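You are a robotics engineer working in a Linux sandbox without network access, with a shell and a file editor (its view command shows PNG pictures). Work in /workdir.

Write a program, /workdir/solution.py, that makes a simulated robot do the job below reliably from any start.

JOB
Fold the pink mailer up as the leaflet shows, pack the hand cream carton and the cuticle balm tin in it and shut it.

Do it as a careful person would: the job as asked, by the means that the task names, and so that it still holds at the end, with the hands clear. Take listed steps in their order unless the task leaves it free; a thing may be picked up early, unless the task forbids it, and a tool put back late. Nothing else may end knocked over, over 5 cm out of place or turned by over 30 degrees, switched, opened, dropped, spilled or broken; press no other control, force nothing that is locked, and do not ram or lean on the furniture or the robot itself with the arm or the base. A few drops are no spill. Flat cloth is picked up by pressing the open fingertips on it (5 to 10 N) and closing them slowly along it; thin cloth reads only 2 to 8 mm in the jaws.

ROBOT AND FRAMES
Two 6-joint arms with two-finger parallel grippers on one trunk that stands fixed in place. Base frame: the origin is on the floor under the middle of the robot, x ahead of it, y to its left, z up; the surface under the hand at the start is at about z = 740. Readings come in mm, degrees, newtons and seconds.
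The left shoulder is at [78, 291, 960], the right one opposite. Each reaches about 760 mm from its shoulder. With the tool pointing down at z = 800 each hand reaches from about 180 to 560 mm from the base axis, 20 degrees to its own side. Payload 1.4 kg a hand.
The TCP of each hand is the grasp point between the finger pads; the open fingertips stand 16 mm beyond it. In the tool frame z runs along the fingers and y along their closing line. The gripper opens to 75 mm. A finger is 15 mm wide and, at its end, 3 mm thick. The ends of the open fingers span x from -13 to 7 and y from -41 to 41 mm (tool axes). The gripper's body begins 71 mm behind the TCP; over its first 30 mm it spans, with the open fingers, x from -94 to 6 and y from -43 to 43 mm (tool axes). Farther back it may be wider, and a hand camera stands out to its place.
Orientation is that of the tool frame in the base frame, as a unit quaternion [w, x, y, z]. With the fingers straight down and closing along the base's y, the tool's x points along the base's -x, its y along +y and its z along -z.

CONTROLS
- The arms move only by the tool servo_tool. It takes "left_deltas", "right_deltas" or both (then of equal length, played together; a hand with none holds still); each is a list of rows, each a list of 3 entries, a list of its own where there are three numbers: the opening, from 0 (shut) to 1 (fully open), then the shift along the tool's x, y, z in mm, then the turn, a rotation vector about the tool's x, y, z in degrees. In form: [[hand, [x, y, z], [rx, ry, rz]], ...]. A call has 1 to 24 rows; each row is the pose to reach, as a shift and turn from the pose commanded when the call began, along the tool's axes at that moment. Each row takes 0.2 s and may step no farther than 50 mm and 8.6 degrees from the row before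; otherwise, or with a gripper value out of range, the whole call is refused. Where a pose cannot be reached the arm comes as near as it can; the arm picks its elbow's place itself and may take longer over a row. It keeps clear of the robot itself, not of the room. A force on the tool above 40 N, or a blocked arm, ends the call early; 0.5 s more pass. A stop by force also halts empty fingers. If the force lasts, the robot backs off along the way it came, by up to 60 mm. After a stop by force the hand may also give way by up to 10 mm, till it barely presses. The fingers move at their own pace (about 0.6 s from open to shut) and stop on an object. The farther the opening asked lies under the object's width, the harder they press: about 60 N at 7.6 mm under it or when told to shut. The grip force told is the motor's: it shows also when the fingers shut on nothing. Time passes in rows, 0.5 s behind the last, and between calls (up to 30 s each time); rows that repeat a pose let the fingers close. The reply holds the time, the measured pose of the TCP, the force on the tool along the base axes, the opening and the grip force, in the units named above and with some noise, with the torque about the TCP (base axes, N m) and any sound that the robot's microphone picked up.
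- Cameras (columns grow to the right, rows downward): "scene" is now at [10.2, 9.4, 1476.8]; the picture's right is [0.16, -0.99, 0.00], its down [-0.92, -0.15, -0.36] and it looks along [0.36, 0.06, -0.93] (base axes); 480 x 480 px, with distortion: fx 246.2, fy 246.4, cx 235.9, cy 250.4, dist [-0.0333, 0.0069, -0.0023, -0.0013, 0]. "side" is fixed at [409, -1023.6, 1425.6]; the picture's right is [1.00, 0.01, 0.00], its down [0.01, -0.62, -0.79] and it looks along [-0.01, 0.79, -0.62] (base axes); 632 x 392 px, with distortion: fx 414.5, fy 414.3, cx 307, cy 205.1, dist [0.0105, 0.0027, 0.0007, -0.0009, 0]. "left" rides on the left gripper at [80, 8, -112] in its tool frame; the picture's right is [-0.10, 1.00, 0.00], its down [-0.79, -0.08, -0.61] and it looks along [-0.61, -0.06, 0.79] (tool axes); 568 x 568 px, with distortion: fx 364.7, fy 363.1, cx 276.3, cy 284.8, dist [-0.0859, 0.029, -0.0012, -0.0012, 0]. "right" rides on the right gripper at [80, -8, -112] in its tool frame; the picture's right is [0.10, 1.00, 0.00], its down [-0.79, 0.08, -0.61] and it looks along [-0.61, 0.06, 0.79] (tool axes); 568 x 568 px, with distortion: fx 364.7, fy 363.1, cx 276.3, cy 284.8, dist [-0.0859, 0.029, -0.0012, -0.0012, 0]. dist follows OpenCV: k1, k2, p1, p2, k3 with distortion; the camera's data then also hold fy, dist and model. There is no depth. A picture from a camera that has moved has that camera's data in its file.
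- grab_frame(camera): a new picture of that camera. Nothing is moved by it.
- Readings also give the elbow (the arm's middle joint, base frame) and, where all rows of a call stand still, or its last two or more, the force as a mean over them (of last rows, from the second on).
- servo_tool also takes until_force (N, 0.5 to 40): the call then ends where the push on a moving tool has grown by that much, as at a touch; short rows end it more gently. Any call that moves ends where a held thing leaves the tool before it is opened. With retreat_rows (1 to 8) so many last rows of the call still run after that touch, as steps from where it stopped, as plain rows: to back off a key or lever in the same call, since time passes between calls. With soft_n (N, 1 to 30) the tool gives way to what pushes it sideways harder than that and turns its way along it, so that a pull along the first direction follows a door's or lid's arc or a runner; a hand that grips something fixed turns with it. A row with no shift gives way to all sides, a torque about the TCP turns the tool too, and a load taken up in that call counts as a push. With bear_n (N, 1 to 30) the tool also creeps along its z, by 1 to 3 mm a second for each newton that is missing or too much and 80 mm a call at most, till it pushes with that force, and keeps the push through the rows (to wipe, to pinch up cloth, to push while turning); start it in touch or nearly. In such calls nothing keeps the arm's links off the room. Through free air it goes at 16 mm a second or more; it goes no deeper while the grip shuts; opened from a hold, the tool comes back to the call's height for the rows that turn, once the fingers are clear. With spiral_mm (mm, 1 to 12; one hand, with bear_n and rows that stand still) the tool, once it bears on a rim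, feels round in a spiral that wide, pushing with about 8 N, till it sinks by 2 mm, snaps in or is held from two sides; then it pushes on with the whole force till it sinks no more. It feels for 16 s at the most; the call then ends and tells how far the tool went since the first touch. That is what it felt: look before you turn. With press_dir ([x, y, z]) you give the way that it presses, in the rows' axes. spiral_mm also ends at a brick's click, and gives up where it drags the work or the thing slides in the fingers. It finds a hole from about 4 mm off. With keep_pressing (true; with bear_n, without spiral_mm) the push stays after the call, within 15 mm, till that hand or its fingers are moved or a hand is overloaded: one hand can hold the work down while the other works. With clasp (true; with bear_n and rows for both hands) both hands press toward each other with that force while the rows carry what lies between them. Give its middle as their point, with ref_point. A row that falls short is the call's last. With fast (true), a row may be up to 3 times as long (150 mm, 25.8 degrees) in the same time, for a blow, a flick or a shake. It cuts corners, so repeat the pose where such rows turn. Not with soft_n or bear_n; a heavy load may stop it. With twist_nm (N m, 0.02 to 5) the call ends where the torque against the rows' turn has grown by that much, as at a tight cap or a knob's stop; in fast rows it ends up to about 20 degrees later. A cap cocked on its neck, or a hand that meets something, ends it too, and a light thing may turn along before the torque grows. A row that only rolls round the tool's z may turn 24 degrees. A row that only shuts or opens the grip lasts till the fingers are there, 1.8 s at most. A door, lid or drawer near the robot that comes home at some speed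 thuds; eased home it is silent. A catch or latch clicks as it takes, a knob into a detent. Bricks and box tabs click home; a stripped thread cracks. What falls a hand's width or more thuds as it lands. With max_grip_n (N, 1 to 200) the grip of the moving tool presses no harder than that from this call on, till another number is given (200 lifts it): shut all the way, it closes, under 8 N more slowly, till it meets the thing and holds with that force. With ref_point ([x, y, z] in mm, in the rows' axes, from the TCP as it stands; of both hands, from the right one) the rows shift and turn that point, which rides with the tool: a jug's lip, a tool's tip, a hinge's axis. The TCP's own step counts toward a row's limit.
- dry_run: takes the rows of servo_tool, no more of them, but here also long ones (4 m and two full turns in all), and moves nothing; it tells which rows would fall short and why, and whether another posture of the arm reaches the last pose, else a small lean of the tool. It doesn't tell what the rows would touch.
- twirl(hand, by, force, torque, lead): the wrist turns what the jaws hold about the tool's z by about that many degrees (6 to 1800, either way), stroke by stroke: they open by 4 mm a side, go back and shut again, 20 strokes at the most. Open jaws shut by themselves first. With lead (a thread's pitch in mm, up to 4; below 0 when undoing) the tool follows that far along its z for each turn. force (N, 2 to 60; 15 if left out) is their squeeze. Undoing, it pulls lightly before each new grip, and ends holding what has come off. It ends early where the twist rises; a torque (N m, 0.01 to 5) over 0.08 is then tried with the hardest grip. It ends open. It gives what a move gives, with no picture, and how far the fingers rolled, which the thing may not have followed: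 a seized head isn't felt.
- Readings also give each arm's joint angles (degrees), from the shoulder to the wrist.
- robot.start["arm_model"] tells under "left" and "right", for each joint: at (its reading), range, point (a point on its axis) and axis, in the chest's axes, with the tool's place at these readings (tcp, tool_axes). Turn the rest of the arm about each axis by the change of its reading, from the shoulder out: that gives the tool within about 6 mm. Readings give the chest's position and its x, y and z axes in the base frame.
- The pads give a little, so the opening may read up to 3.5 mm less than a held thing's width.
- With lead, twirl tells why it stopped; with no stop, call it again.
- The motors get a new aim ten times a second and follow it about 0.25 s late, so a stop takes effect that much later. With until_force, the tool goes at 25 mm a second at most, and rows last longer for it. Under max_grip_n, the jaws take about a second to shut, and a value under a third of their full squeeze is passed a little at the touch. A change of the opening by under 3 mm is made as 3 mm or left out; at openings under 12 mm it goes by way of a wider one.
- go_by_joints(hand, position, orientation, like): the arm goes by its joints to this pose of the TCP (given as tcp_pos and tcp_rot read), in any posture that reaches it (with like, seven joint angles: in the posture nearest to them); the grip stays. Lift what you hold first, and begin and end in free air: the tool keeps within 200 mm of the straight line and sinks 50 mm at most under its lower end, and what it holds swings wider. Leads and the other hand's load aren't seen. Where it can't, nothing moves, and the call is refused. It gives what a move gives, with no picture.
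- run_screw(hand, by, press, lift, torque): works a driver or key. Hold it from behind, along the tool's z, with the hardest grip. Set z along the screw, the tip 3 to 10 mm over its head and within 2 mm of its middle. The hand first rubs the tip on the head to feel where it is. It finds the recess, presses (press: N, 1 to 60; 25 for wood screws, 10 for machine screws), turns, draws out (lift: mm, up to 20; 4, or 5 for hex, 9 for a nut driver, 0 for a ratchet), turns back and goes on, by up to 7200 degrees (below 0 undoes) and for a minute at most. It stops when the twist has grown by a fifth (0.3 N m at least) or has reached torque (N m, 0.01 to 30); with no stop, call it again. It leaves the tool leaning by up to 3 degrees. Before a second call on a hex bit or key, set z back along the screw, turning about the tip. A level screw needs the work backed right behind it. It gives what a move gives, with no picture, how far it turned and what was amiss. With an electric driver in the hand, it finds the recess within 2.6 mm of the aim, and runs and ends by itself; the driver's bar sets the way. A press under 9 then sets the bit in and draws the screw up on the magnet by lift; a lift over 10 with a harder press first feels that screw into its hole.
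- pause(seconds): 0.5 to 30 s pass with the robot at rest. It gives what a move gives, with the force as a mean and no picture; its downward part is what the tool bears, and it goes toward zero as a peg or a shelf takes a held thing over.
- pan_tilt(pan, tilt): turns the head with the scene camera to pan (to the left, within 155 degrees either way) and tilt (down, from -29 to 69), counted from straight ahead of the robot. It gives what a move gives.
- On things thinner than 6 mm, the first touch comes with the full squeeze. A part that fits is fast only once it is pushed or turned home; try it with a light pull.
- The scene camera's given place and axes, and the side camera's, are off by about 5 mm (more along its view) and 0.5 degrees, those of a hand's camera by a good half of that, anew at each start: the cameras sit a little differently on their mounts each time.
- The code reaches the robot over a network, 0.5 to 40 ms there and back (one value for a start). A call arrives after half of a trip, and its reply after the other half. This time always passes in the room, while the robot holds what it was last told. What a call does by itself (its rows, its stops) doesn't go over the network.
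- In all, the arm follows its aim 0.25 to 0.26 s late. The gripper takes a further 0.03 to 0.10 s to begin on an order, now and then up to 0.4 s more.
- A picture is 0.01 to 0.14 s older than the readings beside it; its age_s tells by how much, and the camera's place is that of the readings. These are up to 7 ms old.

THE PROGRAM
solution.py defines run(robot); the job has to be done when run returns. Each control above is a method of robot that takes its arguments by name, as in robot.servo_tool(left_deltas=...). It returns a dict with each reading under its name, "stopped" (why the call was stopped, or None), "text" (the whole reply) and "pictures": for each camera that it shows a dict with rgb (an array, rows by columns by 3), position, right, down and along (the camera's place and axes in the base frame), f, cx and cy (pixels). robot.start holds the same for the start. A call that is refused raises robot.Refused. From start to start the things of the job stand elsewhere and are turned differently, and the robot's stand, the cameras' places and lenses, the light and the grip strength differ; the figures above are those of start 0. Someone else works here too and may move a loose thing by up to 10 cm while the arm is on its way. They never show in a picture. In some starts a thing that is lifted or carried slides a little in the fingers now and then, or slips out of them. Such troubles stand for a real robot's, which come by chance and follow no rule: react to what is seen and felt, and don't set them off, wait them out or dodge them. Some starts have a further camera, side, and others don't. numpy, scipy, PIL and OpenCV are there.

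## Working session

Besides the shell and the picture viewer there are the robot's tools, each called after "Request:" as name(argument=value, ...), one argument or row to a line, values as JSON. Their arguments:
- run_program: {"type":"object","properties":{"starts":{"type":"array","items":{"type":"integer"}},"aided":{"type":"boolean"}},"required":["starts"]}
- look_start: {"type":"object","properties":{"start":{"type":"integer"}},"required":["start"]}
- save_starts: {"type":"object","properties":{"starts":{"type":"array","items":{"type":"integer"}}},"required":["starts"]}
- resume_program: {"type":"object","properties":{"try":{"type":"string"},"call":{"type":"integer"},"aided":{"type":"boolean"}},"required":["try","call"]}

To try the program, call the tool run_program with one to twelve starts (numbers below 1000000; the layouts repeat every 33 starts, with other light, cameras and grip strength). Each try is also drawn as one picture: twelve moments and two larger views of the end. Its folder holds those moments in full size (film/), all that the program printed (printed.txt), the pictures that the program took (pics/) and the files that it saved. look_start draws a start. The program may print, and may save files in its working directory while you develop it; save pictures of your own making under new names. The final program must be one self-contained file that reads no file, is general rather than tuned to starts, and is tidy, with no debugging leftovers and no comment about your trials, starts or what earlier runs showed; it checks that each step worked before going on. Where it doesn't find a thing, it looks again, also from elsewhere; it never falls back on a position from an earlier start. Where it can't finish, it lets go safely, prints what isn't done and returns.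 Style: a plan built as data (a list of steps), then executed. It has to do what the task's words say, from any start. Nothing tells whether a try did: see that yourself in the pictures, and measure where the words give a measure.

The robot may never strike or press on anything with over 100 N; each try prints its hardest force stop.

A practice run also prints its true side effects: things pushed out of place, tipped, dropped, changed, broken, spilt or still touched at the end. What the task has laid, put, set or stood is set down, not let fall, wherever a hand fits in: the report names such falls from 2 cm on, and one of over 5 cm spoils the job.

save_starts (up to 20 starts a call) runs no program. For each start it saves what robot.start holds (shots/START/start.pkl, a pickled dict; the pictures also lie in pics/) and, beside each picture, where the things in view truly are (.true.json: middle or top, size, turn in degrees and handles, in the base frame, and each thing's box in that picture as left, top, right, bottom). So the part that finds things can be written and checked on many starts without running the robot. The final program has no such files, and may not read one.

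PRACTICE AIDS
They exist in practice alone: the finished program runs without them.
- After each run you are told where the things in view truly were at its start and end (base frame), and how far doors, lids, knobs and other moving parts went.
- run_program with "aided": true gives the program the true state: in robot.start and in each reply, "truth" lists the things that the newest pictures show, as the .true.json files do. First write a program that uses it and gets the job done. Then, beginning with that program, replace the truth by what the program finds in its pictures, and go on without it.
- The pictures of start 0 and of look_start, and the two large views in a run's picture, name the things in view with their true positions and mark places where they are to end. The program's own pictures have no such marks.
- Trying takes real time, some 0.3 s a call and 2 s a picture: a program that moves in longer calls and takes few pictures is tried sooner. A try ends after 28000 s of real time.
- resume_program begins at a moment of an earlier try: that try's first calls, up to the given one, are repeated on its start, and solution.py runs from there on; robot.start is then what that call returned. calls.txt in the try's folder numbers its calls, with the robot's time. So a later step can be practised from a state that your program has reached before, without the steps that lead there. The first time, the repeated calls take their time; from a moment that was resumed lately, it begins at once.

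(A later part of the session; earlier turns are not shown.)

Request:
run_program(
  starts=[76,77,78,79,80,81,83,85,86,87,89,90],
  aided=false,
)

```text
start 76: the program ran to its end; ended at 1235 s after 681 calls; force stops 0; side effects: none; picture: runs/105_start76/film.png
truly, at the start (base frame, mm): pink mailer middle [362.0, -14.0, 741.0], turned 19.0 degrees; hand cream carton middle [249.0, 351.0, 750.0], turned -109.0 degrees; pink mailer inside top [360.0, -10.0, 743.0], turned 19.0 degrees; cuticle balm tin middle [505.0, -157.0, 749.0], turned 90.0 degrees; pink mailer lid middle [306.0, 152.0, 741.0], turned to -0.0 degrees (shut 90.0, open 0.0); pink mailer tuck flap middle [280.0, 230.0, 741.0], turned to -0.0 degrees (shut 90.0, open 0.0); pink mailer back wall middle [334.0, 70.0, 741.0], turned to -0.0 degrees (shut 90.0, open 0.0); pink mailer left lid wing middle [206.0, 118.0, 741.0], turned to 0.0 degrees (shut 90.0, open 0.0); pink mailer right lid wing middle [406.0, 185.0, 741.0], turned to 0.0 degrees (shut 90.0, open 0.0); pink mailer left back ear middle [225.0, 32.0, 741.0], turned to 0.0 degrees (shut 90.0, open 0.0); pink mailer right back ear middle [443.0, 105.0, 741.0], turned to 0.0 degrees (shut 90.0, open 0.0); pink mailer left outer wall middle [243.0, -54.0, 741.0], turned to -0.0 degrees (shut 90.0, open 0.0); pink mailer right outer wall middle [480.0, 26.0, 741.0], turned to -0.0 degrees (shut 90.0, open 0.0); pink mailer left wall top middle [210.0, -65.0, 741.0], turned to -0.0 degrees (shut 90.0, open 0.0); pink mailer right wall top middle [513.0, 37.0, 741.0], turned to 0.0 degrees (shut 90.0, open 0.0); pink mailer left inner wall middle [178.0, -76.0, 741.0], turned to -0.0 degrees (shut 90.0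, open 0.0)
truly, at the end (base frame, mm): pink mailer middle [428.0, -1.0, 741.0], turned -88.0 degrees; hand cream carton middle [428.0, 31.0, 753.0], turned -178.0 degrees; pink mailer inside top [432.0, -1.0, 743.0], turned -88.0 degrees; cuticle balm tin middle [428.0, -28.0, 752.0], turned 76.0 degrees
truly, parts that move: pink mailer lid turns from 90 (shut) to 0 (open) degrees: -0 at the start, -5.5 to 91.5 on the way, 91.5 at the end; pink mailer tuck flap turns from 90 (shut) to 0 (open) degrees: -0 at the start, -0 to 115.7 on the way, 88.1 at the end; pink mailer back wall turns from 90 (shut) to 0 (open) degrees: -0 at the start, -0.7 to 143.3 on the way, 90.9 at the end; pink mailer left lid wing turns from 90 (shut) to 0 (open) degrees: 0 at the start, 0 to 163.4 on the way, 92.1 at the end; pink mailer right lid wing turns from 90 (shut) to 0 (open) degrees: 0 at the start, 0 to 161.1 on the way, 95.7 at the end; pink mailer left back ear turns from 90 (shut) to 0 (open) degrees: 0 at the start, -14.9 to 144.4 on the way, 89.5 at the end; pink mailer right back ear turns from 90 (shut) to 0 (open) degrees: 0 at the start, -14.9 to 144 on the way, 89.5 at the end; pink mailer left outer wall turns from 90 (shut) to 0 (open) degrees: -0 at the start, -0.2 to 90.4 on the way, 89.6 at the end
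pack the hand cream carton: the grip missed the hand cream carton
pack the hand cream carton: the hand cream carton lies elsewhere than it was seen

start 77: the program ran to its end; ended at 1161 s after 645 calls; force stops 0; side effects: none; picture: runs/105_start77/film.png
truly, at the start (base frame, mm): pink mailer middle [422.0, -22.0, 741.0], turned -54.0 degrees; hand cream carton middle [599.0, 313.0, 750.0], turned -53.0 degrees; pink mailer inside top [425.0, -20.0, 743.0], turned -54.0 degrees; cuticle balm tin middle [276.0, -348.0, 749.0], turned 99.0 degrees; pink mailer front wall middle [350.0, -73.0, 741.0], turned to 0.0 degrees (shut 90.0, open 0.0); pink mailer right front ear middle [418.0, -166.0, 741.0], turned to -0.0 degrees (shut 90.0, open 0.0); pink mailer left front ear middle [284.0, 21.0, 741.0], turned to -0.0 degrees (shut 90.0, open 0.0); pink mailer right outer wall middle [495.0, -123.0, 741.0], turned to -0.0 degrees (shut 90.0, open 0.0); pink mailer left outer wall middle [349.0, 80.0, 741.0], turned to -0.0 degrees (shut 90.0, open 0.0); pink mailer right wall top middle [515.0, -152.0, 741.0], turned to 0.0 degrees (shut 90.0, open 0.0); pink mailer left wall top middle [328.0, 108.0, 741.0], turned to 0.0 degrees (shut 90.0, open 0.0); pink mailer right inner wall middle [535.0, -180.0, 741.0], turned to 0.0 degrees (shut 90.0, open 0.0); pink mailer back wall middle [493.0, 30.0, 741.0], turned to -0.0 degrees (shut 90.0, open 0.0); pink mailer right back ear middle [559.0, -65.0, 741.0], turned to 0.0 degrees (shut 90.0, open 0.0); pink mailer left inner wall middle [308.0, 136.0, 741.0], turned to 0.0 degrees (shut 90.0, open 0.0); pink mailer left back ear middle [425.0, 122.0, 741.0], turned to 0.0 degrees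 (shut 90.0, open 0.0)
truly, at the end (base frame, mm): pink mailer middle [423.0, 7.0, 741.0], turned -88.0 degrees; hand cream carton middle [424.0, 40.0, 753.0], turned 3.0 degrees; pink mailer inside top [427.0, 7.0, 743.0], turned -88.0 degrees; cuticle balm tin middle [421.0, -20.0, 752.0], turned -157.0 degrees
truly, parts that move: pink mailer front wall turns from 90 (shut) to 0 (open) degrees: 0 at the start, 0 to 139.2 on the way, 89.3 at the end; pink mailer right front ear turns from 90 (shut) to 0 (open) degrees: -0 at the start, -6.4 to 149.9 on the way, 89.5 at the end; pink mailer left front ear turns from 90 (shut) to 0 (open) degrees: -0 at the start, -6.4 to 147.2 on the way, 89.5 at the end; pink mailer right outer wall turns from 90 (shut) to 0 (open) degrees: -0 at the start, -0.3 to 90.5 on the way, 89.6 at the end; pink mailer left outer wall turns from 90 (shut) to 0 (open) degrees: -0 at the start, -0.2 to 90.4 on the way, 89.6 at the end; pink mailer right wall top turns from 90 (shut) to 0 (open) degrees: 0 at the start, -3.2 to 92.8 on the way, 91.1 at the end; pink mailer left wall top turns from 90 (shut) to 0 (open) degrees: 0 at the start, -2.7 to 85.1 on the way, 82.9 at the end; pink mailer right inner wall turns from 90 (shut) to 0 (open) degrees: 0 at the start, 0 to 138.5 on the way, 88.2 at the end

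start 78: the program ran to its end; ended at 1182 s after 620 calls; force stops 0; side effects: none; picture: runs/105_start78/film.png
truly, at the start (base frame, mm): pink mailer middle [530.0, 100.0, 741.0], turned 125.0 degrees; hand cream carton middle [457.0, 370.0, 750.0], turned -80.0 degrees; pink mailer inside top [526.0, 97.0, 743.0], turned 125.0 degrees; cuticle balm tin middle [433.0, -268.0, 749.0], turned -59.0 degrees; pink mailer tuck flap middle [320.0, -49.0, 741.0], turned to -0.0 degrees (shut 90.0, open 0.0); pink mailer right back ear middle [393.0, 143.0, 741.0], turned to 0.0 degrees (shut 90.0, open 0.0); pink mailer right wall top middle [437.0, 230.0, 741.0], turned to 0.0 degrees (shut 90.0, open 0.0); pink mailer right inner wall middle [417.0, 258.0, 741.0], turned to 0.0 degrees (shut 90.0, open 0.0); pink mailer right lid wing middle [326.0, 84.0, 741.0], turned to 0.0 degrees (shut 90.0, open 0.0); pink mailer right outer wall middle [457.0, 202.0, 741.0], turned to 0.0 degrees (shut 90.0, open 0.0); pink mailer lid middle [387.0, -1.0, 741.0], turned to -0.0 degrees (shut 90.0, open 0.0); pink mailer left lid wing middle [448.0, -87.0, 741.0], turned to 0.0 degrees (shut 90.0, open 0.0); pink mailer back wall middle [458.0, 49.0, 741.0], turned to -0.0 degrees (shut 90.0, open 0.0); pink mailer right front ear middle [534.0, 244.0, 741.0], turned to -0.0 degrees (shut 90.0, open 0.0); pink mailer left back ear middle [526.0, -44.0, 741.0], turned to 0.0 degrees (shut 90.0, open 0.0); pink mailer front wall middle [601.0, 150.0, 741.0], turned to 0.0 degrees (shut 90.0, open 0.0)
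truly, at the end (base frame, mm): pink mailer middle [436.0, 6.0, 741.0], turned -92.0 degrees; hand cream carton middle [432.0, 41.0, 753.0], turned 177.0 degrees; pink mailer inside top [440.0, 6.0, 743.0], turned -92.0 degrees
truly, parts that move: pink mailer tuck flap turns from 90 (shut) to 0 (open) degrees: -0 at the start, -0 to 116.5 on the way, 88.1 at the end; pink mailer right back ear turns from 90 (shut) to 0 (open) degrees: 0 at the start, -11.6 to 144.6 on the way, 89.5 at the end; pink mailer right wall top turns from 90 (shut) to 0 (open) degrees: 0 at the start, -3.3 to 93.6 on the way, 92.5 at the end; pink mailer right inner wall turns from 90 (shut) to 0 (open) degrees: 0 at the start, 0 to 135.9 on the way, 86.9 at the end; pink mailer right lid wing turns from 90 (shut) to 0 (open) degrees: 0 at the start, 0 to 160.8 on the way, 95.4 at the end; pink mailer right outer wall turns from 90 (shut) to 0 (open) degrees: 0 at the start, -0.2 to 90.5 on the way, 89.6 at the end; pink mailer lid turns from 90 (shut) to 0 (open) degrees: -0 at the start, -5.4 to 91.5 on the way, 91.4 at the end; pink mailer left lid wing turns from 90 (shut) to 0 (open) degrees: 0 at the start, 0 to 160.9 on the way, 95.5 at the end

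start 79: the program ran to its end; ended at 1248 s after 678 calls; force stops 0; side effects: none; picture: runs/105_start79/film.png
truly, at the start (base frame, mm): pink mailer middle [467.0, -183.0, 741.0], turned -35.0 degrees; hand cream carton middle [367.0, 36.0, 750.0], turned 55.0 degrees; pink mailer inside top [469.0, -179.0, 743.0], turned -35.0 degrees; cuticle balm tin middle [499.0, -423.0, 749.0], turned 26.0 degrees; pink mailer left inner wall middle [308.0, -71.0, 741.0], turned to 0.0 degrees (shut 90.0, open 0.0); pink mailer left wall top middle [336.0, -91.0, 741.0], turned to 0.0 degrees (shut 90.0, open 0.0); pink mailer left outer wall middle [364.0, -111.0, 741.0], turned to -0.0 degrees (shut 90.0, open 0.0); pink mailer left back ear middle [422.0, -46.0, 741.0], turned to 0.0 degrees (shut 90.0, open 0.0); pink mailer left front ear middle [323.0, -188.0, 741.0], turned to -0.0 degrees (shut 90.0, open 0.0); pink mailer left lid wing middle [481.0, 21.0, 741.0], turned to 0.0 degrees (shut 90.0, open 0.0); pink mailer front wall middle [416.0, -254.0, 741.0], turned to 0.0 degrees (shut 90.0, open 0.0); pink mailer right front ear middle [511.0, -320.0, 741.0], turned to -0.0 degrees (shut 90.0, open 0.0); pink mailer back wall middle [517.0, -110.0, 741.0], turned to -0.0 degrees (shut 90.0, open 0.0); pink mailer lid middle [567.0, -40.0, 741.0], turned to -0.0 degrees (shut 90.0, open 0.0); pink mailer right outer wall middle [569.0, -254.0, 741.0], turned to -0.0 degrees (shut 90.0, open 0.0); pink mailer right wall top middle [597.0, -275.0, 741.0], turned to 0.0 degrees (shut 90.0, open 0.0)
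truly, at the end (base frame, mm): pink mailer middle [433.0, 15.0, 741.0], turned -87.0 degrees; hand cream carton middle [430.0, 49.0, 753.0], turned -177.0 degrees; pink mailer inside top [437.0, 15.0, 743.0], turned -87.0 degrees; cuticle balm tin middle [430.0, -11.0, 752.0], turned 37.0 degrees
truly, parts that move: pink mailer left inner wall turns from 90 (shut) to 0 (open) degrees: 0 at the start, 0 to 130.6 on the way, 98.9 at the end; pink mailer left wall top turns from 90 (shut) to 0 (open) degrees: 0 at the start, -3.3 to 82.4 on the way, 80.3 at the end; pink mailer left outer wall turns from 90 (shut) to 0 (open) degrees: -0 at the start, -0.2 to 90.4 on the way, 89.6 at the end; pink mailer left back ear turns from 90 (shut) to 0 (open) degrees: 0 at the start, -11.6 to 143.5 on the way, 89.5 at the end; pink mailer left front ear turns from 90 (shut) to 0 (open) degrees: -0 at the start, -6.4 to 147.1 on the way, 89.5 at the end; pink mailer left lid wing turns from 90 (shut) to 0 (open) degrees: 0 at the start, -0.1 to 161.9 on the way, 96.1 at the end; pink mailer front wall turns from 90 (shut) to 0 (open) degrees: 0 at the start, 0 to 139.2 on the way, 89.3 at the end; pink mailer right front ear turns from 90 (shut) to 0 (open) degrees: -0 at the start, -6.4 to 146.1 on the way, 89.5 at the end
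pack the cuticle balm tin: the grip missed the cuticle balm tin
pack the cuticle balm tin: the cuticle balm tin lies elsewhere than it was seen

start 80: the program ran to its end; ended at 1198 s after 665 calls; force stops 0; side effects: none; picture: runs/105_start80/film.png
truly, at the start (base frame, mm): pink mailer middle [354.0, -42.0, 741.0], turned 161.0 degrees; hand cream carton middle [287.0, 286.0, 750.0], turned -32.0 degrees; pink mailer inside top [353.0, -46.0, 743.0], turned 161.0 degrees; cuticle balm tin middle [523.0, -282.0, 749.0], turned -133.0 degrees; pink mailer right front ear middle [273.0, 76.0, 741.0], turned to -0.0 degrees (shut 90.0, open 0.0); pink mailer front wall middle [383.0, 41.0, 741.0], turned to 0.0 degrees (shut 90.0, open 0.0); pink mailer right outer wall middle [236.0, -2.0, 741.0], turned to -0.0 degrees (shut 90.0, open 0.0); pink mailer right wall top middle [203.0, 9.0, 741.0], turned to -0.0 degrees (shut 90.0, open 0.0); pink mailer right inner wall middle [171.0, 20.0, 741.0], turned to -0.0 degrees (shut 90.0, open 0.0); pink mailer left front ear middle [491.0, 3.0, 741.0], turned to -0.0 degrees (shut 90.0, open 0.0); pink mailer right back ear middle [218.0, -88.0, 741.0], turned to 0.0 degrees (shut 90.0, open 0.0); pink mailer back wall middle [326.0, -126.0, 741.0], turned to -0.0 degrees (shut 90.0, open 0.0); pink mailer tuck flap middle [272.0, -286.0, 741.0], turned to -0.0 degrees (shut 90.0, open 0.0); pink mailer left outer wall middle [473.0, -83.0, 741.0], turned to -0.0 degrees (shut 90.0, open 0.0); pink mailer left wall top middle [506.0, -94.0, 741.0], turned to 0.0 degrees (shut 90.0, open 0.0); pink mailer left back ear middle [436.0, -161.0, 741.0], turned to 0.0 degrees (shut 90.0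, open 0.0)
truly, at the end (base frame, mm): pink mailer middle [448.0, -4.0, 741.0], turned -92.0 degrees; hand cream carton middle [446.0, 31.0, 753.0], turned -2.0 degrees; pink mailer inside top [452.0, -4.0, 743.0], turned -92.0 degrees; cuticle balm tin middle [449.0, -29.0, 752.0], turned -137.0 degrees
truly, parts that move: pink mailer right front ear turns from 90 (shut) to 0 (open) degrees: -0 at the start, -3.4 to 149.3 on the way, 89.5 at the end; pink mailer front wall turns from 90 (shut) to 0 (open) degrees: 0 at the start, 0 to 137.2 on the way, 89.3 at the end; pink mailer right outer wall turns from 90 (shut) to 0 (open) degrees: -0 at the start, -0.7 to 90.5 on the way, 89.6 at the end; pink mailer right wall top turns from 90 (shut) to 0 (open) degrees: -0 at the start, -2.9 to 92 on the way, 89.9 at the end; pink mailer right inner wall turns from 90 (shut) to 0 (open) degrees: -0 at the start, -0 to 134.3 on the way, 89.4 at the end; pink mailer left front ear turns from 90 (shut) to 0 (open) degrees: -0 at the start, -3.4 to 147.9 on the way, 89.5 at the end; pink mailer right back ear turns from 90 (shut) to 0 (open) degrees: 0 at the start, -12.9 to 144.8 on the way, 89.5 at the end; pink mailer back wall turns from 90 (shut) to 0 (open) degrees: -0 at the start, -0.1 to 142.3 on the way, 90.9 at the end

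start 81: the program ran to its end; ended at 1220 s after 670 calls; force stops 0; side effects: none; picture: runs/105_start81/film.png
truly, at the start (base frame, mm): pink mailer middle [300.0, 59.0, 741.0], turned -54.0 degrees; hand cream carton middle [304.0, 309.0, 750.0], turned 70.0 degrees; pink mailer inside top [303.0, 61.0, 743.0], turned -54.0 degrees; cuticle balm tin middle [337.0, -224.0, 749.0], turned -44.0 degrees; pink mailer left back ear middle [303.0, 203.0, 741.0], turned to 0.0 degrees (shut 90.0, open 0.0); pink mailer left lid wing middle [380.0, 247.0, 741.0], turned to 0.0 degrees (shut 90.0, open 0.0); pink mailer back wall middle [372.0, 111.0, 741.0], turned to -0.0 degrees (shut 90.0, open 0.0); pink mailer lid middle [441.0, 161.0, 741.0], turned to -0.0 degrees (shut 90.0, open 0.0); pink mailer left outer wall middle [227.0, 160.0, 741.0], turned to -0.0 degrees (shut 90.0, open 0.0); pink mailer right front ear middle [298.0, -85.0, 741.0], turned to -0.0 degrees (shut 90.0, open 0.0); pink mailer left wall top middle [206.0, 188.0, 741.0], turned to 0.0 degrees (shut 90.0, open 0.0); pink mailer front wall middle [229.0, 7.0, 741.0], turned to 0.0 degrees (shut 90.0, open 0.0); pink mailer left inner wall middle [186.0, 216.0, 741.0], turned to 0.0 degrees (shut 90.0, open 0.0); pink mailer right outer wall middle [374.0, -42.0, 741.0], turned to -0.0 degrees (shut 90.0, open 0.0); pink mailer tuck flap middle [508.0, 210.0, 741.0], turned to -0.0 degrees (shut 90.0, open 0.0); pink mailer right wall top middle [394.0, -70.0, 741.0], turned to 0.0 degrees (shut 90.0, open 0.0)
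truly, at the end (base frame, mm): pink mailer middle [453.0, 18.0, 741.0], turned -88.0 degrees; hand cream carton middle [447.0, 53.0, 753.0], turned 3.0 degrees; cuticle balm tin middle [448.0, -7.0, 752.0], turned -7.0 degrees
truly, parts that move: pink mailer left back ear turns from 90 (shut) to 0 (open) degrees: 0 at the start, -13 to 144.2 on the way, 89.5 at the end; pink mailer left lid wing turns from 90 (shut) to 0 (open) degrees: 0 at the start, 0 to 159.5 on the way, 94.6 at the end; pink mailer back wall turns from 90 (shut) to 0 (open) degrees: -0 at the start, -0.1 to 142.3 on the way, 90.9 at the end; pink mailer lid turns from 90 (shut) to 0 (open) degrees: -0 at the start, -5.4 to 91.5 on the way, 91.5 at the end; pink mailer left outer wall turns from 90 (shut) to 0 (open) degrees: -0 at the start, -0.2 to 90.4 on the way, 89.6 at the end; pink mailer right front ear turns from 90 (shut) to 0 (open) degrees: -0 at the start, -6 to 150.3 on the way, 89.5 at the end; pink mailer left wall top turns from 90 (shut) to 0 (open) degrees: 0 at the start, -3 to 86.5 on the way, 84.3 at the end; pink mailer front wall turns from 90 (shut) to 0 (open) degrees: 0 at the start, -0.1 to 138.9 on the way, 89.4 at the end
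pack the cuticle balm tin: stopped in row 5 (right hand): the held thing left the tool; the commanded pose is now the measured one

start 83: the program ran to its end; ended at 1277 s after 702 calls; force stops 0; side effects: none; picture: runs/105_start83/film.png
truly, at the start (base frame, mm): pink mailer middle [462.0, -70.0, 741.0], turned 116.0 degrees; hand cream carton middle [389.0, 368.0, 750.0], turned 140.0 degrees; pink mailer inside top [459.0, -72.0, 743.0], turned 116.0 degrees; cuticle balm tin middle [323.0, -374.0, 749.0], turned 11.0 degrees; pink mailer left lid wing middle [353.0, -242.0, 741.0], turned to 0.0 degrees (shut 90.0, open 0.0); pink mailer left back ear middle [436.0, -212.0, 741.0], turned to 0.0 degrees (shut 90.0, open 0.0); pink mailer lid middle [306.0, -148.0, 741.0], turned to -0.0 degrees (shut 90.0, open 0.0); pink mailer right back ear middle [334.0, -6.0, 741.0], turned to 0.0 degrees (shut 90.0, open 0.0); pink mailer right inner wall middle [376.0, 104.0, 741.0], turned to 0.0 degrees (shut 90.0, open 0.0); pink mailer right lid wing middle [259.0, -54.0, 741.0], turned to 0.0 degrees (shut 90.0, open 0.0); pink mailer tuck flap middle [232.0, -184.0, 741.0], turned to -0.0 degrees (shut 90.0, open 0.0); pink mailer right wall top middle [391.0, 73.0, 741.0], turned to 0.0 degrees (shut 90.0, open 0.0); pink mailer back wall middle [383.0, -109.0, 741.0], turned to -0.0 degrees (shut 90.0, open 0.0); pink mailer right outer wall middle [407.0, 42.0, 741.0], turned to -0.0 degrees (shut 90.0, open 0.0); pink mailer left outer wall middle [518.0, -182.0, 741.0], turned to -0.0 degrees (shut 90.0, open 0.0); pink mailer left wall top middle [533.0, -213.0, 741.0], turned to 0.0 degrees (shut 90.0, open 0.0)
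truly, at the end (base frame, mm): pink mailer middle [424.0, -7.0, 741.0], turned -87.0 degrees; hand cream carton middle [418.0, 30.0, 753.0], turned -175.0 degrees; pink mailer inside top [428.0, -7.0, 743.0], turned -87.0 degrees; cuticle balm tin middle [420.0, -33.0, 752.0], turned 75.0 degrees; leaflet middle [695.0, -478.0, 873.0], turned -91.0 degrees
truly, parts that move: pink mailer left lid wing turns from 90 (shut) to 0 (open) degrees: 0 at the start, 0 to 165.6 on the way, 98 at the end; pink mailer left back ear turns from 90 (shut) to 0 (open) degrees: 0 at the start, -13.2 to 145 on the way, 89.5 at the end; pink mailer lid turns from 90 (shut) to 0 (open) degrees: -0 at the start, -5.3 to 87.5 on the way, 44.7 at the end; pink mailer right back ear turns from 90 (shut) to 0 (open) degrees: 0 at the start, -13.2 to 145.4 on the way, 89.5 at the end; pink mailer right inner wall turns from 90 (shut) to 0 (open) degrees: 0 at the start, 0 to 135.1 on the way, 86.7 at the end; pink mailer right lid wing turns from 90 (shut) to 0 (open) degrees: 0 at the start, 0 to 161 on the way, 95.7 at the end; pink mailer tuck flap turns from 90 (shut) to 0 (open) degrees: -0 at the start, -0 to 99 on the way, 49.1 at the end; pink mailer right wall top turns from 90 (shut) to 0 (open) degrees: 0 at the start, -3.1 to 93.1 on the way, 92.7 at the end
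fold the tuck flap: the left hand cannot reach [322. 104. 815.]
fold the tuck flap: the left hand cannot reach [257.  47. 824.]
fold the tuck flap: the left hand cannot reach [259.  39. 836.]
Stopped: could not fold the tuck flap. Not done: shut the lid.

start 85: the program ran to its end; ended at 1153 s after 625 calls; force stops 0; side effects: none; picture: runs/105_start85/film.png
truly, at the start (base frame, mm): pink mailer middle [480.0, -29.0, 741.0], turned 94.0 degrees; hand cream carton middle [275.0, 187.0, 750.0], turned -55.0 degrees; pink mailer inside top [476.0, -29.0, 743.0], turned 94.0 degrees; cuticle balm tin middle [420.0, -490.0, 749.0], turned 64.0 degrees; pink mailer right inner wall middle [467.0, 165.0, 741.0], turned to 0.0 degrees (shut 90.0, open 0.0); leaflet middle [665.0, -518.0, 873.0], turned -97.0 degrees; pink mailer right wall top middle [469.0, 131.0, 741.0], turned to 0.0 degrees (shut 90.0, open 0.0); pink mailer right outer wall middle [472.0, 96.0, 741.0], turned to -0.0 degrees (shut 90.0, open 0.0); pink mailer right back ear middle [386.0, 80.0, 741.0], turned to 0.0 degrees (shut 90.0, open 0.0)
truly, at the end (base frame, mm): pink mailer middle [439.0, 7.0, 741.0], turned -91.0 degrees; hand cream carton middle [439.0, 39.0, 753.0], turned 2.0 degrees; pink mailer inside top [443.0, 7.0, 743.0], turned -91.0 degrees; cuticle balm tin middle [435.0, -19.0, 752.0], turned 90.0 degrees; leaflet middle [665.0, -518.0, 873.0], turned -97.0 degrees
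truly, parts that move: pink mailer right inner wall turns from 90 (shut) to 0 (open) degrees: 0 at the start, 0 to 137.9 on the way, 87.8 at the end; pink mailer right wall top turns from 90 (shut) to 0 (open) degrees: 0 at the start, -3.3 to 93.1 on the way, 91.5 at the end; pink mailer right outer wall turns from 90 (shut) to 0 (open) degrees: -0 at the start, -0.2 to 90.4 on the way, 89.6 at the end; pink mailer right back ear turns from 90 (shut) to 0 (open) degrees: 0 at the start, -13.9 to 144.3 on the way, 89.5 at the end; pink mailer left inner wall turns from 90 (shut) to 0 (open) degrees: 0 at the start, 0 to 132 on the way, 89.2 at the end; pink mailer right front ear turns from 90 (shut) to 0 (open) degrees: -0 at the start, -4.8 to 151.3 on the way, 89.5 at the end; pink mailer right lid wing turns from 90 (shut) to 0 (open) degrees: 0 at the start, 0 to 158.3 on the way, 94 at the end; pink mailer front wall turns from 90 (shut) to 0 (open) degrees: 0 at the start, 0 to 138.2 on the way, 89.3 at the end

start 86: the program ran to its end; ended at 1177 s after 635 calls; force stops 0; side effects: none; picture: runs/105_start86/film.png
truly, at the start (base frame, mm): pink mailer middle [461.0, -29.0, 741.0], turned -1.0 degrees; hand cream carton middle [511.0, 347.0, 750.0], turned -16.0 degrees; pink mailer inside top [461.0, -25.0, 743.0], turned -1.0 degrees; cuticle balm tin middle [450.0, -220.0, 749.0], turned -179.0 degrees; pink mailer left lid wing middle [357.0, 147.0, 741.0], turned to 0.0 degrees (shut 90.0, open 0.0); pink mailer left back ear middle [347.0, 59.0, 741.0], turned to 0.0 degrees (shut 90.0, open 0.0); pink mailer left front ear middle [345.0, -114.0, 741.0], turned to -0.0 degrees (shut 90.0, open 0.0); pink mailer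 left wall top middle [301.0, -27.0, 741.0], turned to -0.0 degrees (shut 90.0, open 0.0); pink mailer left outer wall middle [336.0, -27.0, 741.0], turned to -0.0 degrees (shut 90.0, open 0.0); pink mailer left inner wall middle [267.0, -27.0, 741.0], turned to -0.0 degrees (shut 90.0, open 0.0); pink mailer lid middle [462.0, 146.0, 741.0], turned to -0.0 degrees (shut 90.0, open 0.0); pink mailer back wall middle [462.0, 60.0, 741.0], turned to -0.0 degrees (shut 90.0, open 0.0); pink mailer front wall middle [460.0, -116.0, 741.0], turned to 0.0 degrees (shut 90.0, open 0.0); pink mailer tuck flap middle [463.0, 229.0, 741.0], turned to -0.0 degrees (shut 90.0, open 0.0); pink mailer right lid wing middle [568.0, 145.0, 741.0], turned to 0.0 degrees (shut 90.0, open 0.0); pink mailer right back ear middle [576.0, 57.0, 741.0], turned to 0.0 degrees (shut 90.0, open 0.0)
truly, at the end (base frame, mm): pink mailer middle [436.0, 12.0, 741.0], turned -87.0 degrees; hand cream carton middle [435.0, 47.0, 753.0], turned 2.0 degrees; pink mailer inside top [440.0, 13.0, 743.0], turned -87.0 degrees; cuticle balm tin middle [435.0, -13.0, 752.0], turned 171.0 degrees
truly, parts that move: pink mailer left lid wing turns from 90 (shut) to 0 (open) degrees: 0 at the start, 0 to 159.4 on the way, 94.5 at the end; pink mailer left back ear turns from 90 (shut) to 0 (open) degrees: 0 at the start, -10.6 to 145.1 on the way, 89.5 at the end; pink mailer left front ear turns from 90 (shut) to 0 (open) degrees: -0 at the start, -6.6 to 143.8 on the way, 89.5 at the end; pink mailer left wall top turns from 90 (shut) to 0 (open) degrees: -0 at the start, -2.9 to 92 on the way, 89.6 at the end; pink mailer left outer wall turns from 90 (shut) to 0 (open) degrees: -0 at the start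, -0.2 to 90.4 on the way, 89.6 at the end; pink mailer left inner wall turns from 90 (shut) to 0 (open) degrees: -0 at the start, -0 to 128.9 on the way, 89.8 at the end; pink mailer lid turns from 90 (shut) to 0 (open) degrees: -0 at the start, -5.3 to 91.5 on the way, 91.5 at the end; pink mailer back wall turns from 90 (shut) to 0 (open) degrees: -0 at the start, -0.2 to 141.3 on the way, 90.9 at the end
put the hand cream carton aside: the grip missed the hand cream carton
put the hand cream carton aside: the hand cream carton lies elsewhere than it was seen

start 87: the program ran to its end; ended at 1160 s after 622 calls; force stops 0; side effects: none; picture: runs/105_start87/film.png
truly, at the start (base frame, mm): pink mailer middle [382.0, -12.0, 741.0], turned 147.0 degrees; hand cream carton middle [284.0, 219.0, 750.0], turned -78.0 degrees; pink mailer inside top [380.0, -16.0, 743.0], turned 147.0 degrees; cuticle balm tin middle [446.0, -342.0, 749.0], turned -37.0 degrees; pink mailer left lid wing middle [375.0, -216.0, 741.0], turned to 0.0 degrees (shut 90.0, open 0.0); pink mailer lid middle [287.0, -159.0, 741.0], turned to -0.0 degrees (shut 90.0, open 0.0); pink mailer left back ear middle [431.0, -147.0, 741.0], turned to 0.0 degrees (shut 90.0, open 0.0); pink mailer back wall middle [334.0, -86.0, 741.0], turned to -0.0 degrees (shut 90.0, open 0.0); pink mailer tuck flap middle [242.0, -228.0, 741.0], turned to -0.0 degrees (shut 90.0, open 0.0); pink mailer left outer wall middle [487.0, -80.0, 741.0], turned to -0.0 degrees (shut 90.0, open 0.0); pink mailer right wall top middle [247.0, 75.0, 741.0], turned to 0.0 degrees (shut 90.0, open 0.0); pink mailer left wall top middle [516.0, -99.0, 741.0], turned to 0.0 degrees (shut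 90.0, open 0.0); pink mailer right lid wing middle [198.0, -102.0, 741.0], turned to 0.0 degrees (shut 90.0, open 0.0); pink mailer right outer wall middle [277.0, 56.0, 741.0], turned to -0.0 degrees (shut 90.0, open 0.0); pink mailer right inner wall middle [219.0, 93.0, 741.0], turned to 0.0 degrees (shut 90.0, open 0.0); pink mailer right back ear middle [238.0, -23.0, 741.0], turned to 0.0 degrees (shut 90.0, open 0.0)
truly, at the end (base frame, mm): pink mailer middle [439.0, 16.0, 741.0], turned -89.0 degrees; hand cream carton middle [435.0, 50.0, 753.0], turned 0.0 degrees; pink mailer inside top [443.0, 16.0, 743.0], turned -89.0 degrees
truly, parts that move: pink mailer left lid wing turns from 90 (shut) to 0 (open) degrees: 0 at the start, 0 to 157.9 on the way, 93.7 at the end; pink mailer lid turns from 90 (shut) to 0 (open) degrees: -0 at the start, -5.6 to 91.5 on the way, 91.5 at the end; pink mailer left back ear turns from 90 (shut) to 0 (open) degrees: 0 at the start, -11.6 to 143.5 on the way, 89.5 at the end; pink mailer back wall turns from 90 (shut) to 0 (open) degrees: -0 at the start, -0.1 to 141.7 on the way, 90.9 at the end; pink mailer tuck flap turns from 90 (shut) to 0 (open) degrees: -0 at the start, -0 to 113.7 on the way, 88.1 at the end; pink mailer left outer wall turns from 90 (shut) to 0 (open) degrees: -0 at the start, -0.6 to 90.4 on the way, 89.6 at the end; pink mailer right wall top turns from 90 (shut) to 0 (open) degrees: 0 at the start, -2.6 to 94.1 on the way, 92.5 at the end; pink mailer left wall top turns from 90 (shut) to 0 (open) degrees: 0 at the start, -2.9 to 88.5 on the way, 86.2 at the end

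start 89: the program ran to its end; ended at 1238 s after 709 calls; force stops 1, the hardest at 40 N; side effects: none; picture: runs/105_start89/film.png
truly, at the start (base frame, mm): pink mailer middle [457.0, 111.0, 741.0], turned -88.0 degrees; hand cream carton middle [569.0, 376.0, 750.0], turned 78.0 degrees; pink mailer inside top [461.0, 111.0, 743.0], turned -88.0 degrees; cuticle balm tin middle [531.0, -274.0, 749.0], turned 144.0 degrees; pink mailer left inner wall middle [449.0, 305.0, 741.0], turned to 0.0 degrees (shut 90.0, open 0.0); pink mailer left front ear middle [366.0, 223.0, 741.0], turned to -0.0 degrees (shut 90.0, open 0.0); pink mailer left wall top middle [451.0, 271.0, 741.0], turned to 0.0 degrees (shut 90.0, open 0.0); pink mailer left outer wall middle [452.0, 236.0, 741.0], turned to -0.0 degrees (shut 90.0, open 0.0)
truly, at the end (base frame, mm): pink mailer middle [430.0, -17.0, 741.0], turned -92.0 degrees; hand cream carton middle [432.0, 16.0, 753.0], turned -2.0 degrees; pink mailer inside top [434.0, -18.0, 743.0], turned -92.0 degrees; cuticle balm tin middle [426.0, -43.0, 752.0], turned 137.0 degrees
truly, parts that move: pink mailer left inner wall turns from 90 (shut) to 0 (open) degrees: 0 at the start, 0 to 131 on the way, 87.3 at the end; pink mailer left front ear turns from 90 (shut) to 0 (open) degrees: -0 at the start, -5.5 to 146.1 on the way, 89.5 at the end; pink mailer left wall top turns from 90 (shut) to 0 (open) degrees: 0 at the start, -3.2 to 95 on the way, 92 at the end; pink mailer left outer wall turns from 90 (shut) to 0 (open) degrees: -0 at the start, -0.1 to 90.4 on the way, 89.6 at the end; pink mailer left back ear turns from 90 (shut) to 0 (open) degrees: 0 at the start, -12.9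 to 144.6 on the way, 89.5 at the end; pink mailer left lid wing turns from 90 (shut) to 0 (open) degrees: 0 at the start, 0 to 162.6 on the way, 94.4 at the end; pink mailer back wall turns from 90 (shut) to 0 (open) degrees: -0 at the start, -0.1 to 142.3 on the way, 90.9 at the end; pink mailer lid turns from 90 (shut) to 0 (open) degrees: -0 at the start, -5.4 to 91.5 on the way, 91.5 at the end
lift the right side: stopped in row 3 (right hand): the force on the tool passed its limit at 40 N (the readings are from after the stop); the commanded pose is now the measured one

start 90: the program ran to its end; ended at 1154 s after 617 calls; force stops 0; side effects: none; picture: runs/105_start90/film.png
truly, at the start (base frame, mm): pink mailer middle [428.0, 148.0, 741.0], turned -83.0 degrees; hand cream carton middle [557.0, 392.0, 750.0], turned 179.0 degrees; pink mailer inside top [432.0, 149.0, 743.0], turned -83.0 degrees; cuticle balm tin middle [505.0, -129.0, 749.0], turned -18.0 degrees; pink mailer left inner wall middle [406.0, 341.0, 741.0], turned to 0.0 degrees (shut 90.0, open 0.0); pink mailer left front ear middle [329.0, 252.0, 741.0], turned to -0.0 degrees (shut 90.0, open 0.0); pink mailer left wall top middle [410.0, 307.0, 741.0], turned to 0.0 degrees (shut 90.0, open 0.0); pink mailer left outer wall middle [414.0, 272.0, 741.0], turned to -0.0 degrees (shut 90.0, open 0.0); leaflet middle [746.0, -239.0, 873.0], turned -107.0 degrees; pink mailer right inner wall middle [450.0, -45.0, 741.0], turned to 0.0 degrees (shut 90.0, open 0.0)
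truly, at the end (base frame, mm): pink mailer middle [438.0, -11.0, 741.0], turned -85.0 degrees; hand cream carton middle [437.0, 22.0, 753.0], turned -175.0 degrees; pink mailer inside top [442.0, -11.0, 743.0], turned -85.0 degrees; cuticle balm tin middle [437.0, -39.0, 752.0], turned -35.0 degrees
truly, parts that move: pink mailer left inner wall turns from 90 (shut) to 0 (open) degrees: 0 at the start, 0 to 129 on the way, 89.8 at the end; pink mailer left front ear turns from 90 (shut) to 0 (open) degrees: -0 at the start, -4.3 to 147.3 on the way, 89.5 at the end; pink mailer left wall top turns from 90 (shut) to 0 (open) degrees: 0 at the start, -3.3 to 92.5 on the way, 89.5 at the end; pink mailer left outer wall turns from 90 (shut) to 0 (open) degrees: -0 at the start, -0.5 to 90.4 on the way, 89.6 at the end; pink mailer right inner wall turns from 90 (shut) to 0 (open) degrees: 0 at the start, 0 to 133.6 on the way, 86.3 at the end; pink mailer left back ear turns from 90 (shut) to 0 (open) degrees: 0 at the start, -12.1 to 145.1 on the way, 89.5 at the end; pink mailer back wall turns from 90 (shut) to 0 (open) degrees: -0 at the start, -0.1 to 141.9 on the way, 90.9 at the end; pink mailer left lid wing turns from 90 (shut) to 0 (open) degrees: 0 at the start, 0 to 161.3 on the way, 95.7 at the end
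```

```bash
cd /workdir && ls runs/105_start83 runs/105_start83/pics | tail -40 && tail -130 runs/105_start83/calls.txt | cut -c1-220
```

```text
663_right.json
663_right.png
685_left.json
685_left.png
686_right.json
686_right.png
687_scene.json
687_scene.png
691_right.json
691_right.png
699_left.json
699_left.png
700_right.json
700_right.png
701_scene.json
701_scene.png
705_left.json
705_left.png
709_left.json
709_left.png
710_right.json
710_right.png
711_scene.json
711_scene.png
715_right.json
715_right.png
725_left.json
725_left.png
726_right.json
726_right.png
727_scene.json
727_scene.png
731_right.json
731_right.png
742_left.json
742_left.png
743_right.json
743_right.png
744_scene.json
744_scene.png
573 1044.4 s servo_tool
574 1045.8 s servo_tool
575 1048.0 s servo_tool
576 1051.2 s servo_tool
577 1051.2 s grab_frame
578 1051.2 s grab_frame
579 1051.3 s grab_frame
580 1052.1 s go_by_joints
581 1052.8 s go_by_joints
582 1057.0 s servo_tool
583 1057.0 s grab_frame
584 1058.7 s servo_tool
585 1060.8 s servo_tool
586 1068.8 s servo_tool
587 1073.8 s servo_tool
588 1075.4 s servo_tool
589 1077.1 s servo_tool
590 1082.7 s pause
591 1086.5 s servo_tool
592 1088.4 s servo_tool
593 1091.6 s servo_tool
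594 1091.7 s grab_frame
595 1091.7 s grab_frame
596 1091.8 s grab_frame
597 1092.5 s go_by_joints
598 1093.3 s go_by_joints
599 1097.9 s servo_tool
600 1097.9 s grab_frame
601 1099.6 s servo_tool
602 1100.4 s servo_tool
603 1101.1 s servo_tool
604 1101.9 s servo_tool
605 1103.9 s servo_tool
606 1108.5 s servo_tool
607 1111.5 s servo_tool
608 1118.0 s pause
609 1122.8 s servo_tool
610 1124.8 s servo_tool
611 1128.0 s servo_tool
612 1128.0 s grab_frame
613 1128.0 s grab_frame
614 1128.1 s grab_frame
615 1128.9 s go_by_joints
616 1129.7 s go_by_joints
617 1136.0 s servo_tool
618 1136.0 s grab_frame
619 1137.7 s servo_tool
620 1138.4 s servo_tool
621 1139.2 s servo_tool
622 1139.9 s servo_tool
623 1140.7 s servo_tool
624 1142.6 s servo_tool
625 1145.6 s servo_tool
626 1146.4 s servo_tool
627 1147.1 s servo_tool
628 1147.9 s servo_tool
629 1148.6 s servo_tool
630 1150.2 s servo_tool
631 1155.7 s servo_tool
632 1161.0 s servo_tool
633 1162.4 s servo_tool
634 1164.0 s servo_tool
635 1172.6 s pause
636 1174.2 s servo_tool
637 1176.1 s servo_tool
638 1181.7 s pause
639 1184.8 s servo_tool
640 1184.9 s grab_frame
641 1184.9 s grab_frame
642 1185.0 s grab_frame
643 1185.8 s go_by_joints
644 1186.5 s go_by_joints
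645 1191.1 s servo_tool
646 1191.2 s grab_frame
647 1192.8 s servo_tool
648 1193.6 s servo_tool
649 1195.5 s servo_tool
650 1200.8 s servo_tool
651 1202.0 s servo_tool
652 1203.3 s servo_tool
653 1206.7 s servo_tool
654 1206.8 s grab_frame
655 1206.8 s grab_frame
656 1206.9 s grab_frame
657 1207.7 s go_by_joints
658 1208.4 s go_by_joints
659 1212.9 s servo_tool
660 1212.9 s grab_frame
661 1216.0 s servo_tool
662 1220.3 s servo_tool
663 1223.6 s servo_tool
664 1223.6 s grab_frame
665 1223.7 s grab_frame
666 1223.7 s grab_frame
667 1224.5 s go_by_joints
668 1225.2 s go_by_joints
669 1229.1 s servo_tool
670 1229.1 s grab_frame
671 1230.8 s servo_tool
672 1231.5 s servo_tool
673 1232.3 s servo_tool
674 1233.0 s servo_tool
675 1235.0 s servo_tool
676 1240.7 s servo_tool
677 1241.8 s servo_tool
678 1243.2 s servo_tool
679 1246.4 s servo_tool
680 1246.4 s grab_frame
681 1246.5 s grab_frame
682 1246.5 s grab_frame
683 1247.3 s go_by_joints
684 1248.1 s go_by_joints
685 1251.9 s servo_tool
686 1251.9 s grab_frame
687 1253.6 s servo_tool
688 1254.3 s servo_tool
689 1255.1 s servo_tool
690 1255.8 s servo_tool
691 1256.6 s servo_tool
692 1258.6 s servo_tool
693 1264.2 s servo_tool
694 1265.3 s servo_tool
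695 1266.7 s servo_tool
696 1269.8 s servo_tool
697 1269.9 s grab_frame
698 1270.0 s grab_frame
699 1270.0 s grab_frame
700 1270.8 s go_by_joints
701 1271.5 s go_by_joints
702 1277.0 s servo_tool
```

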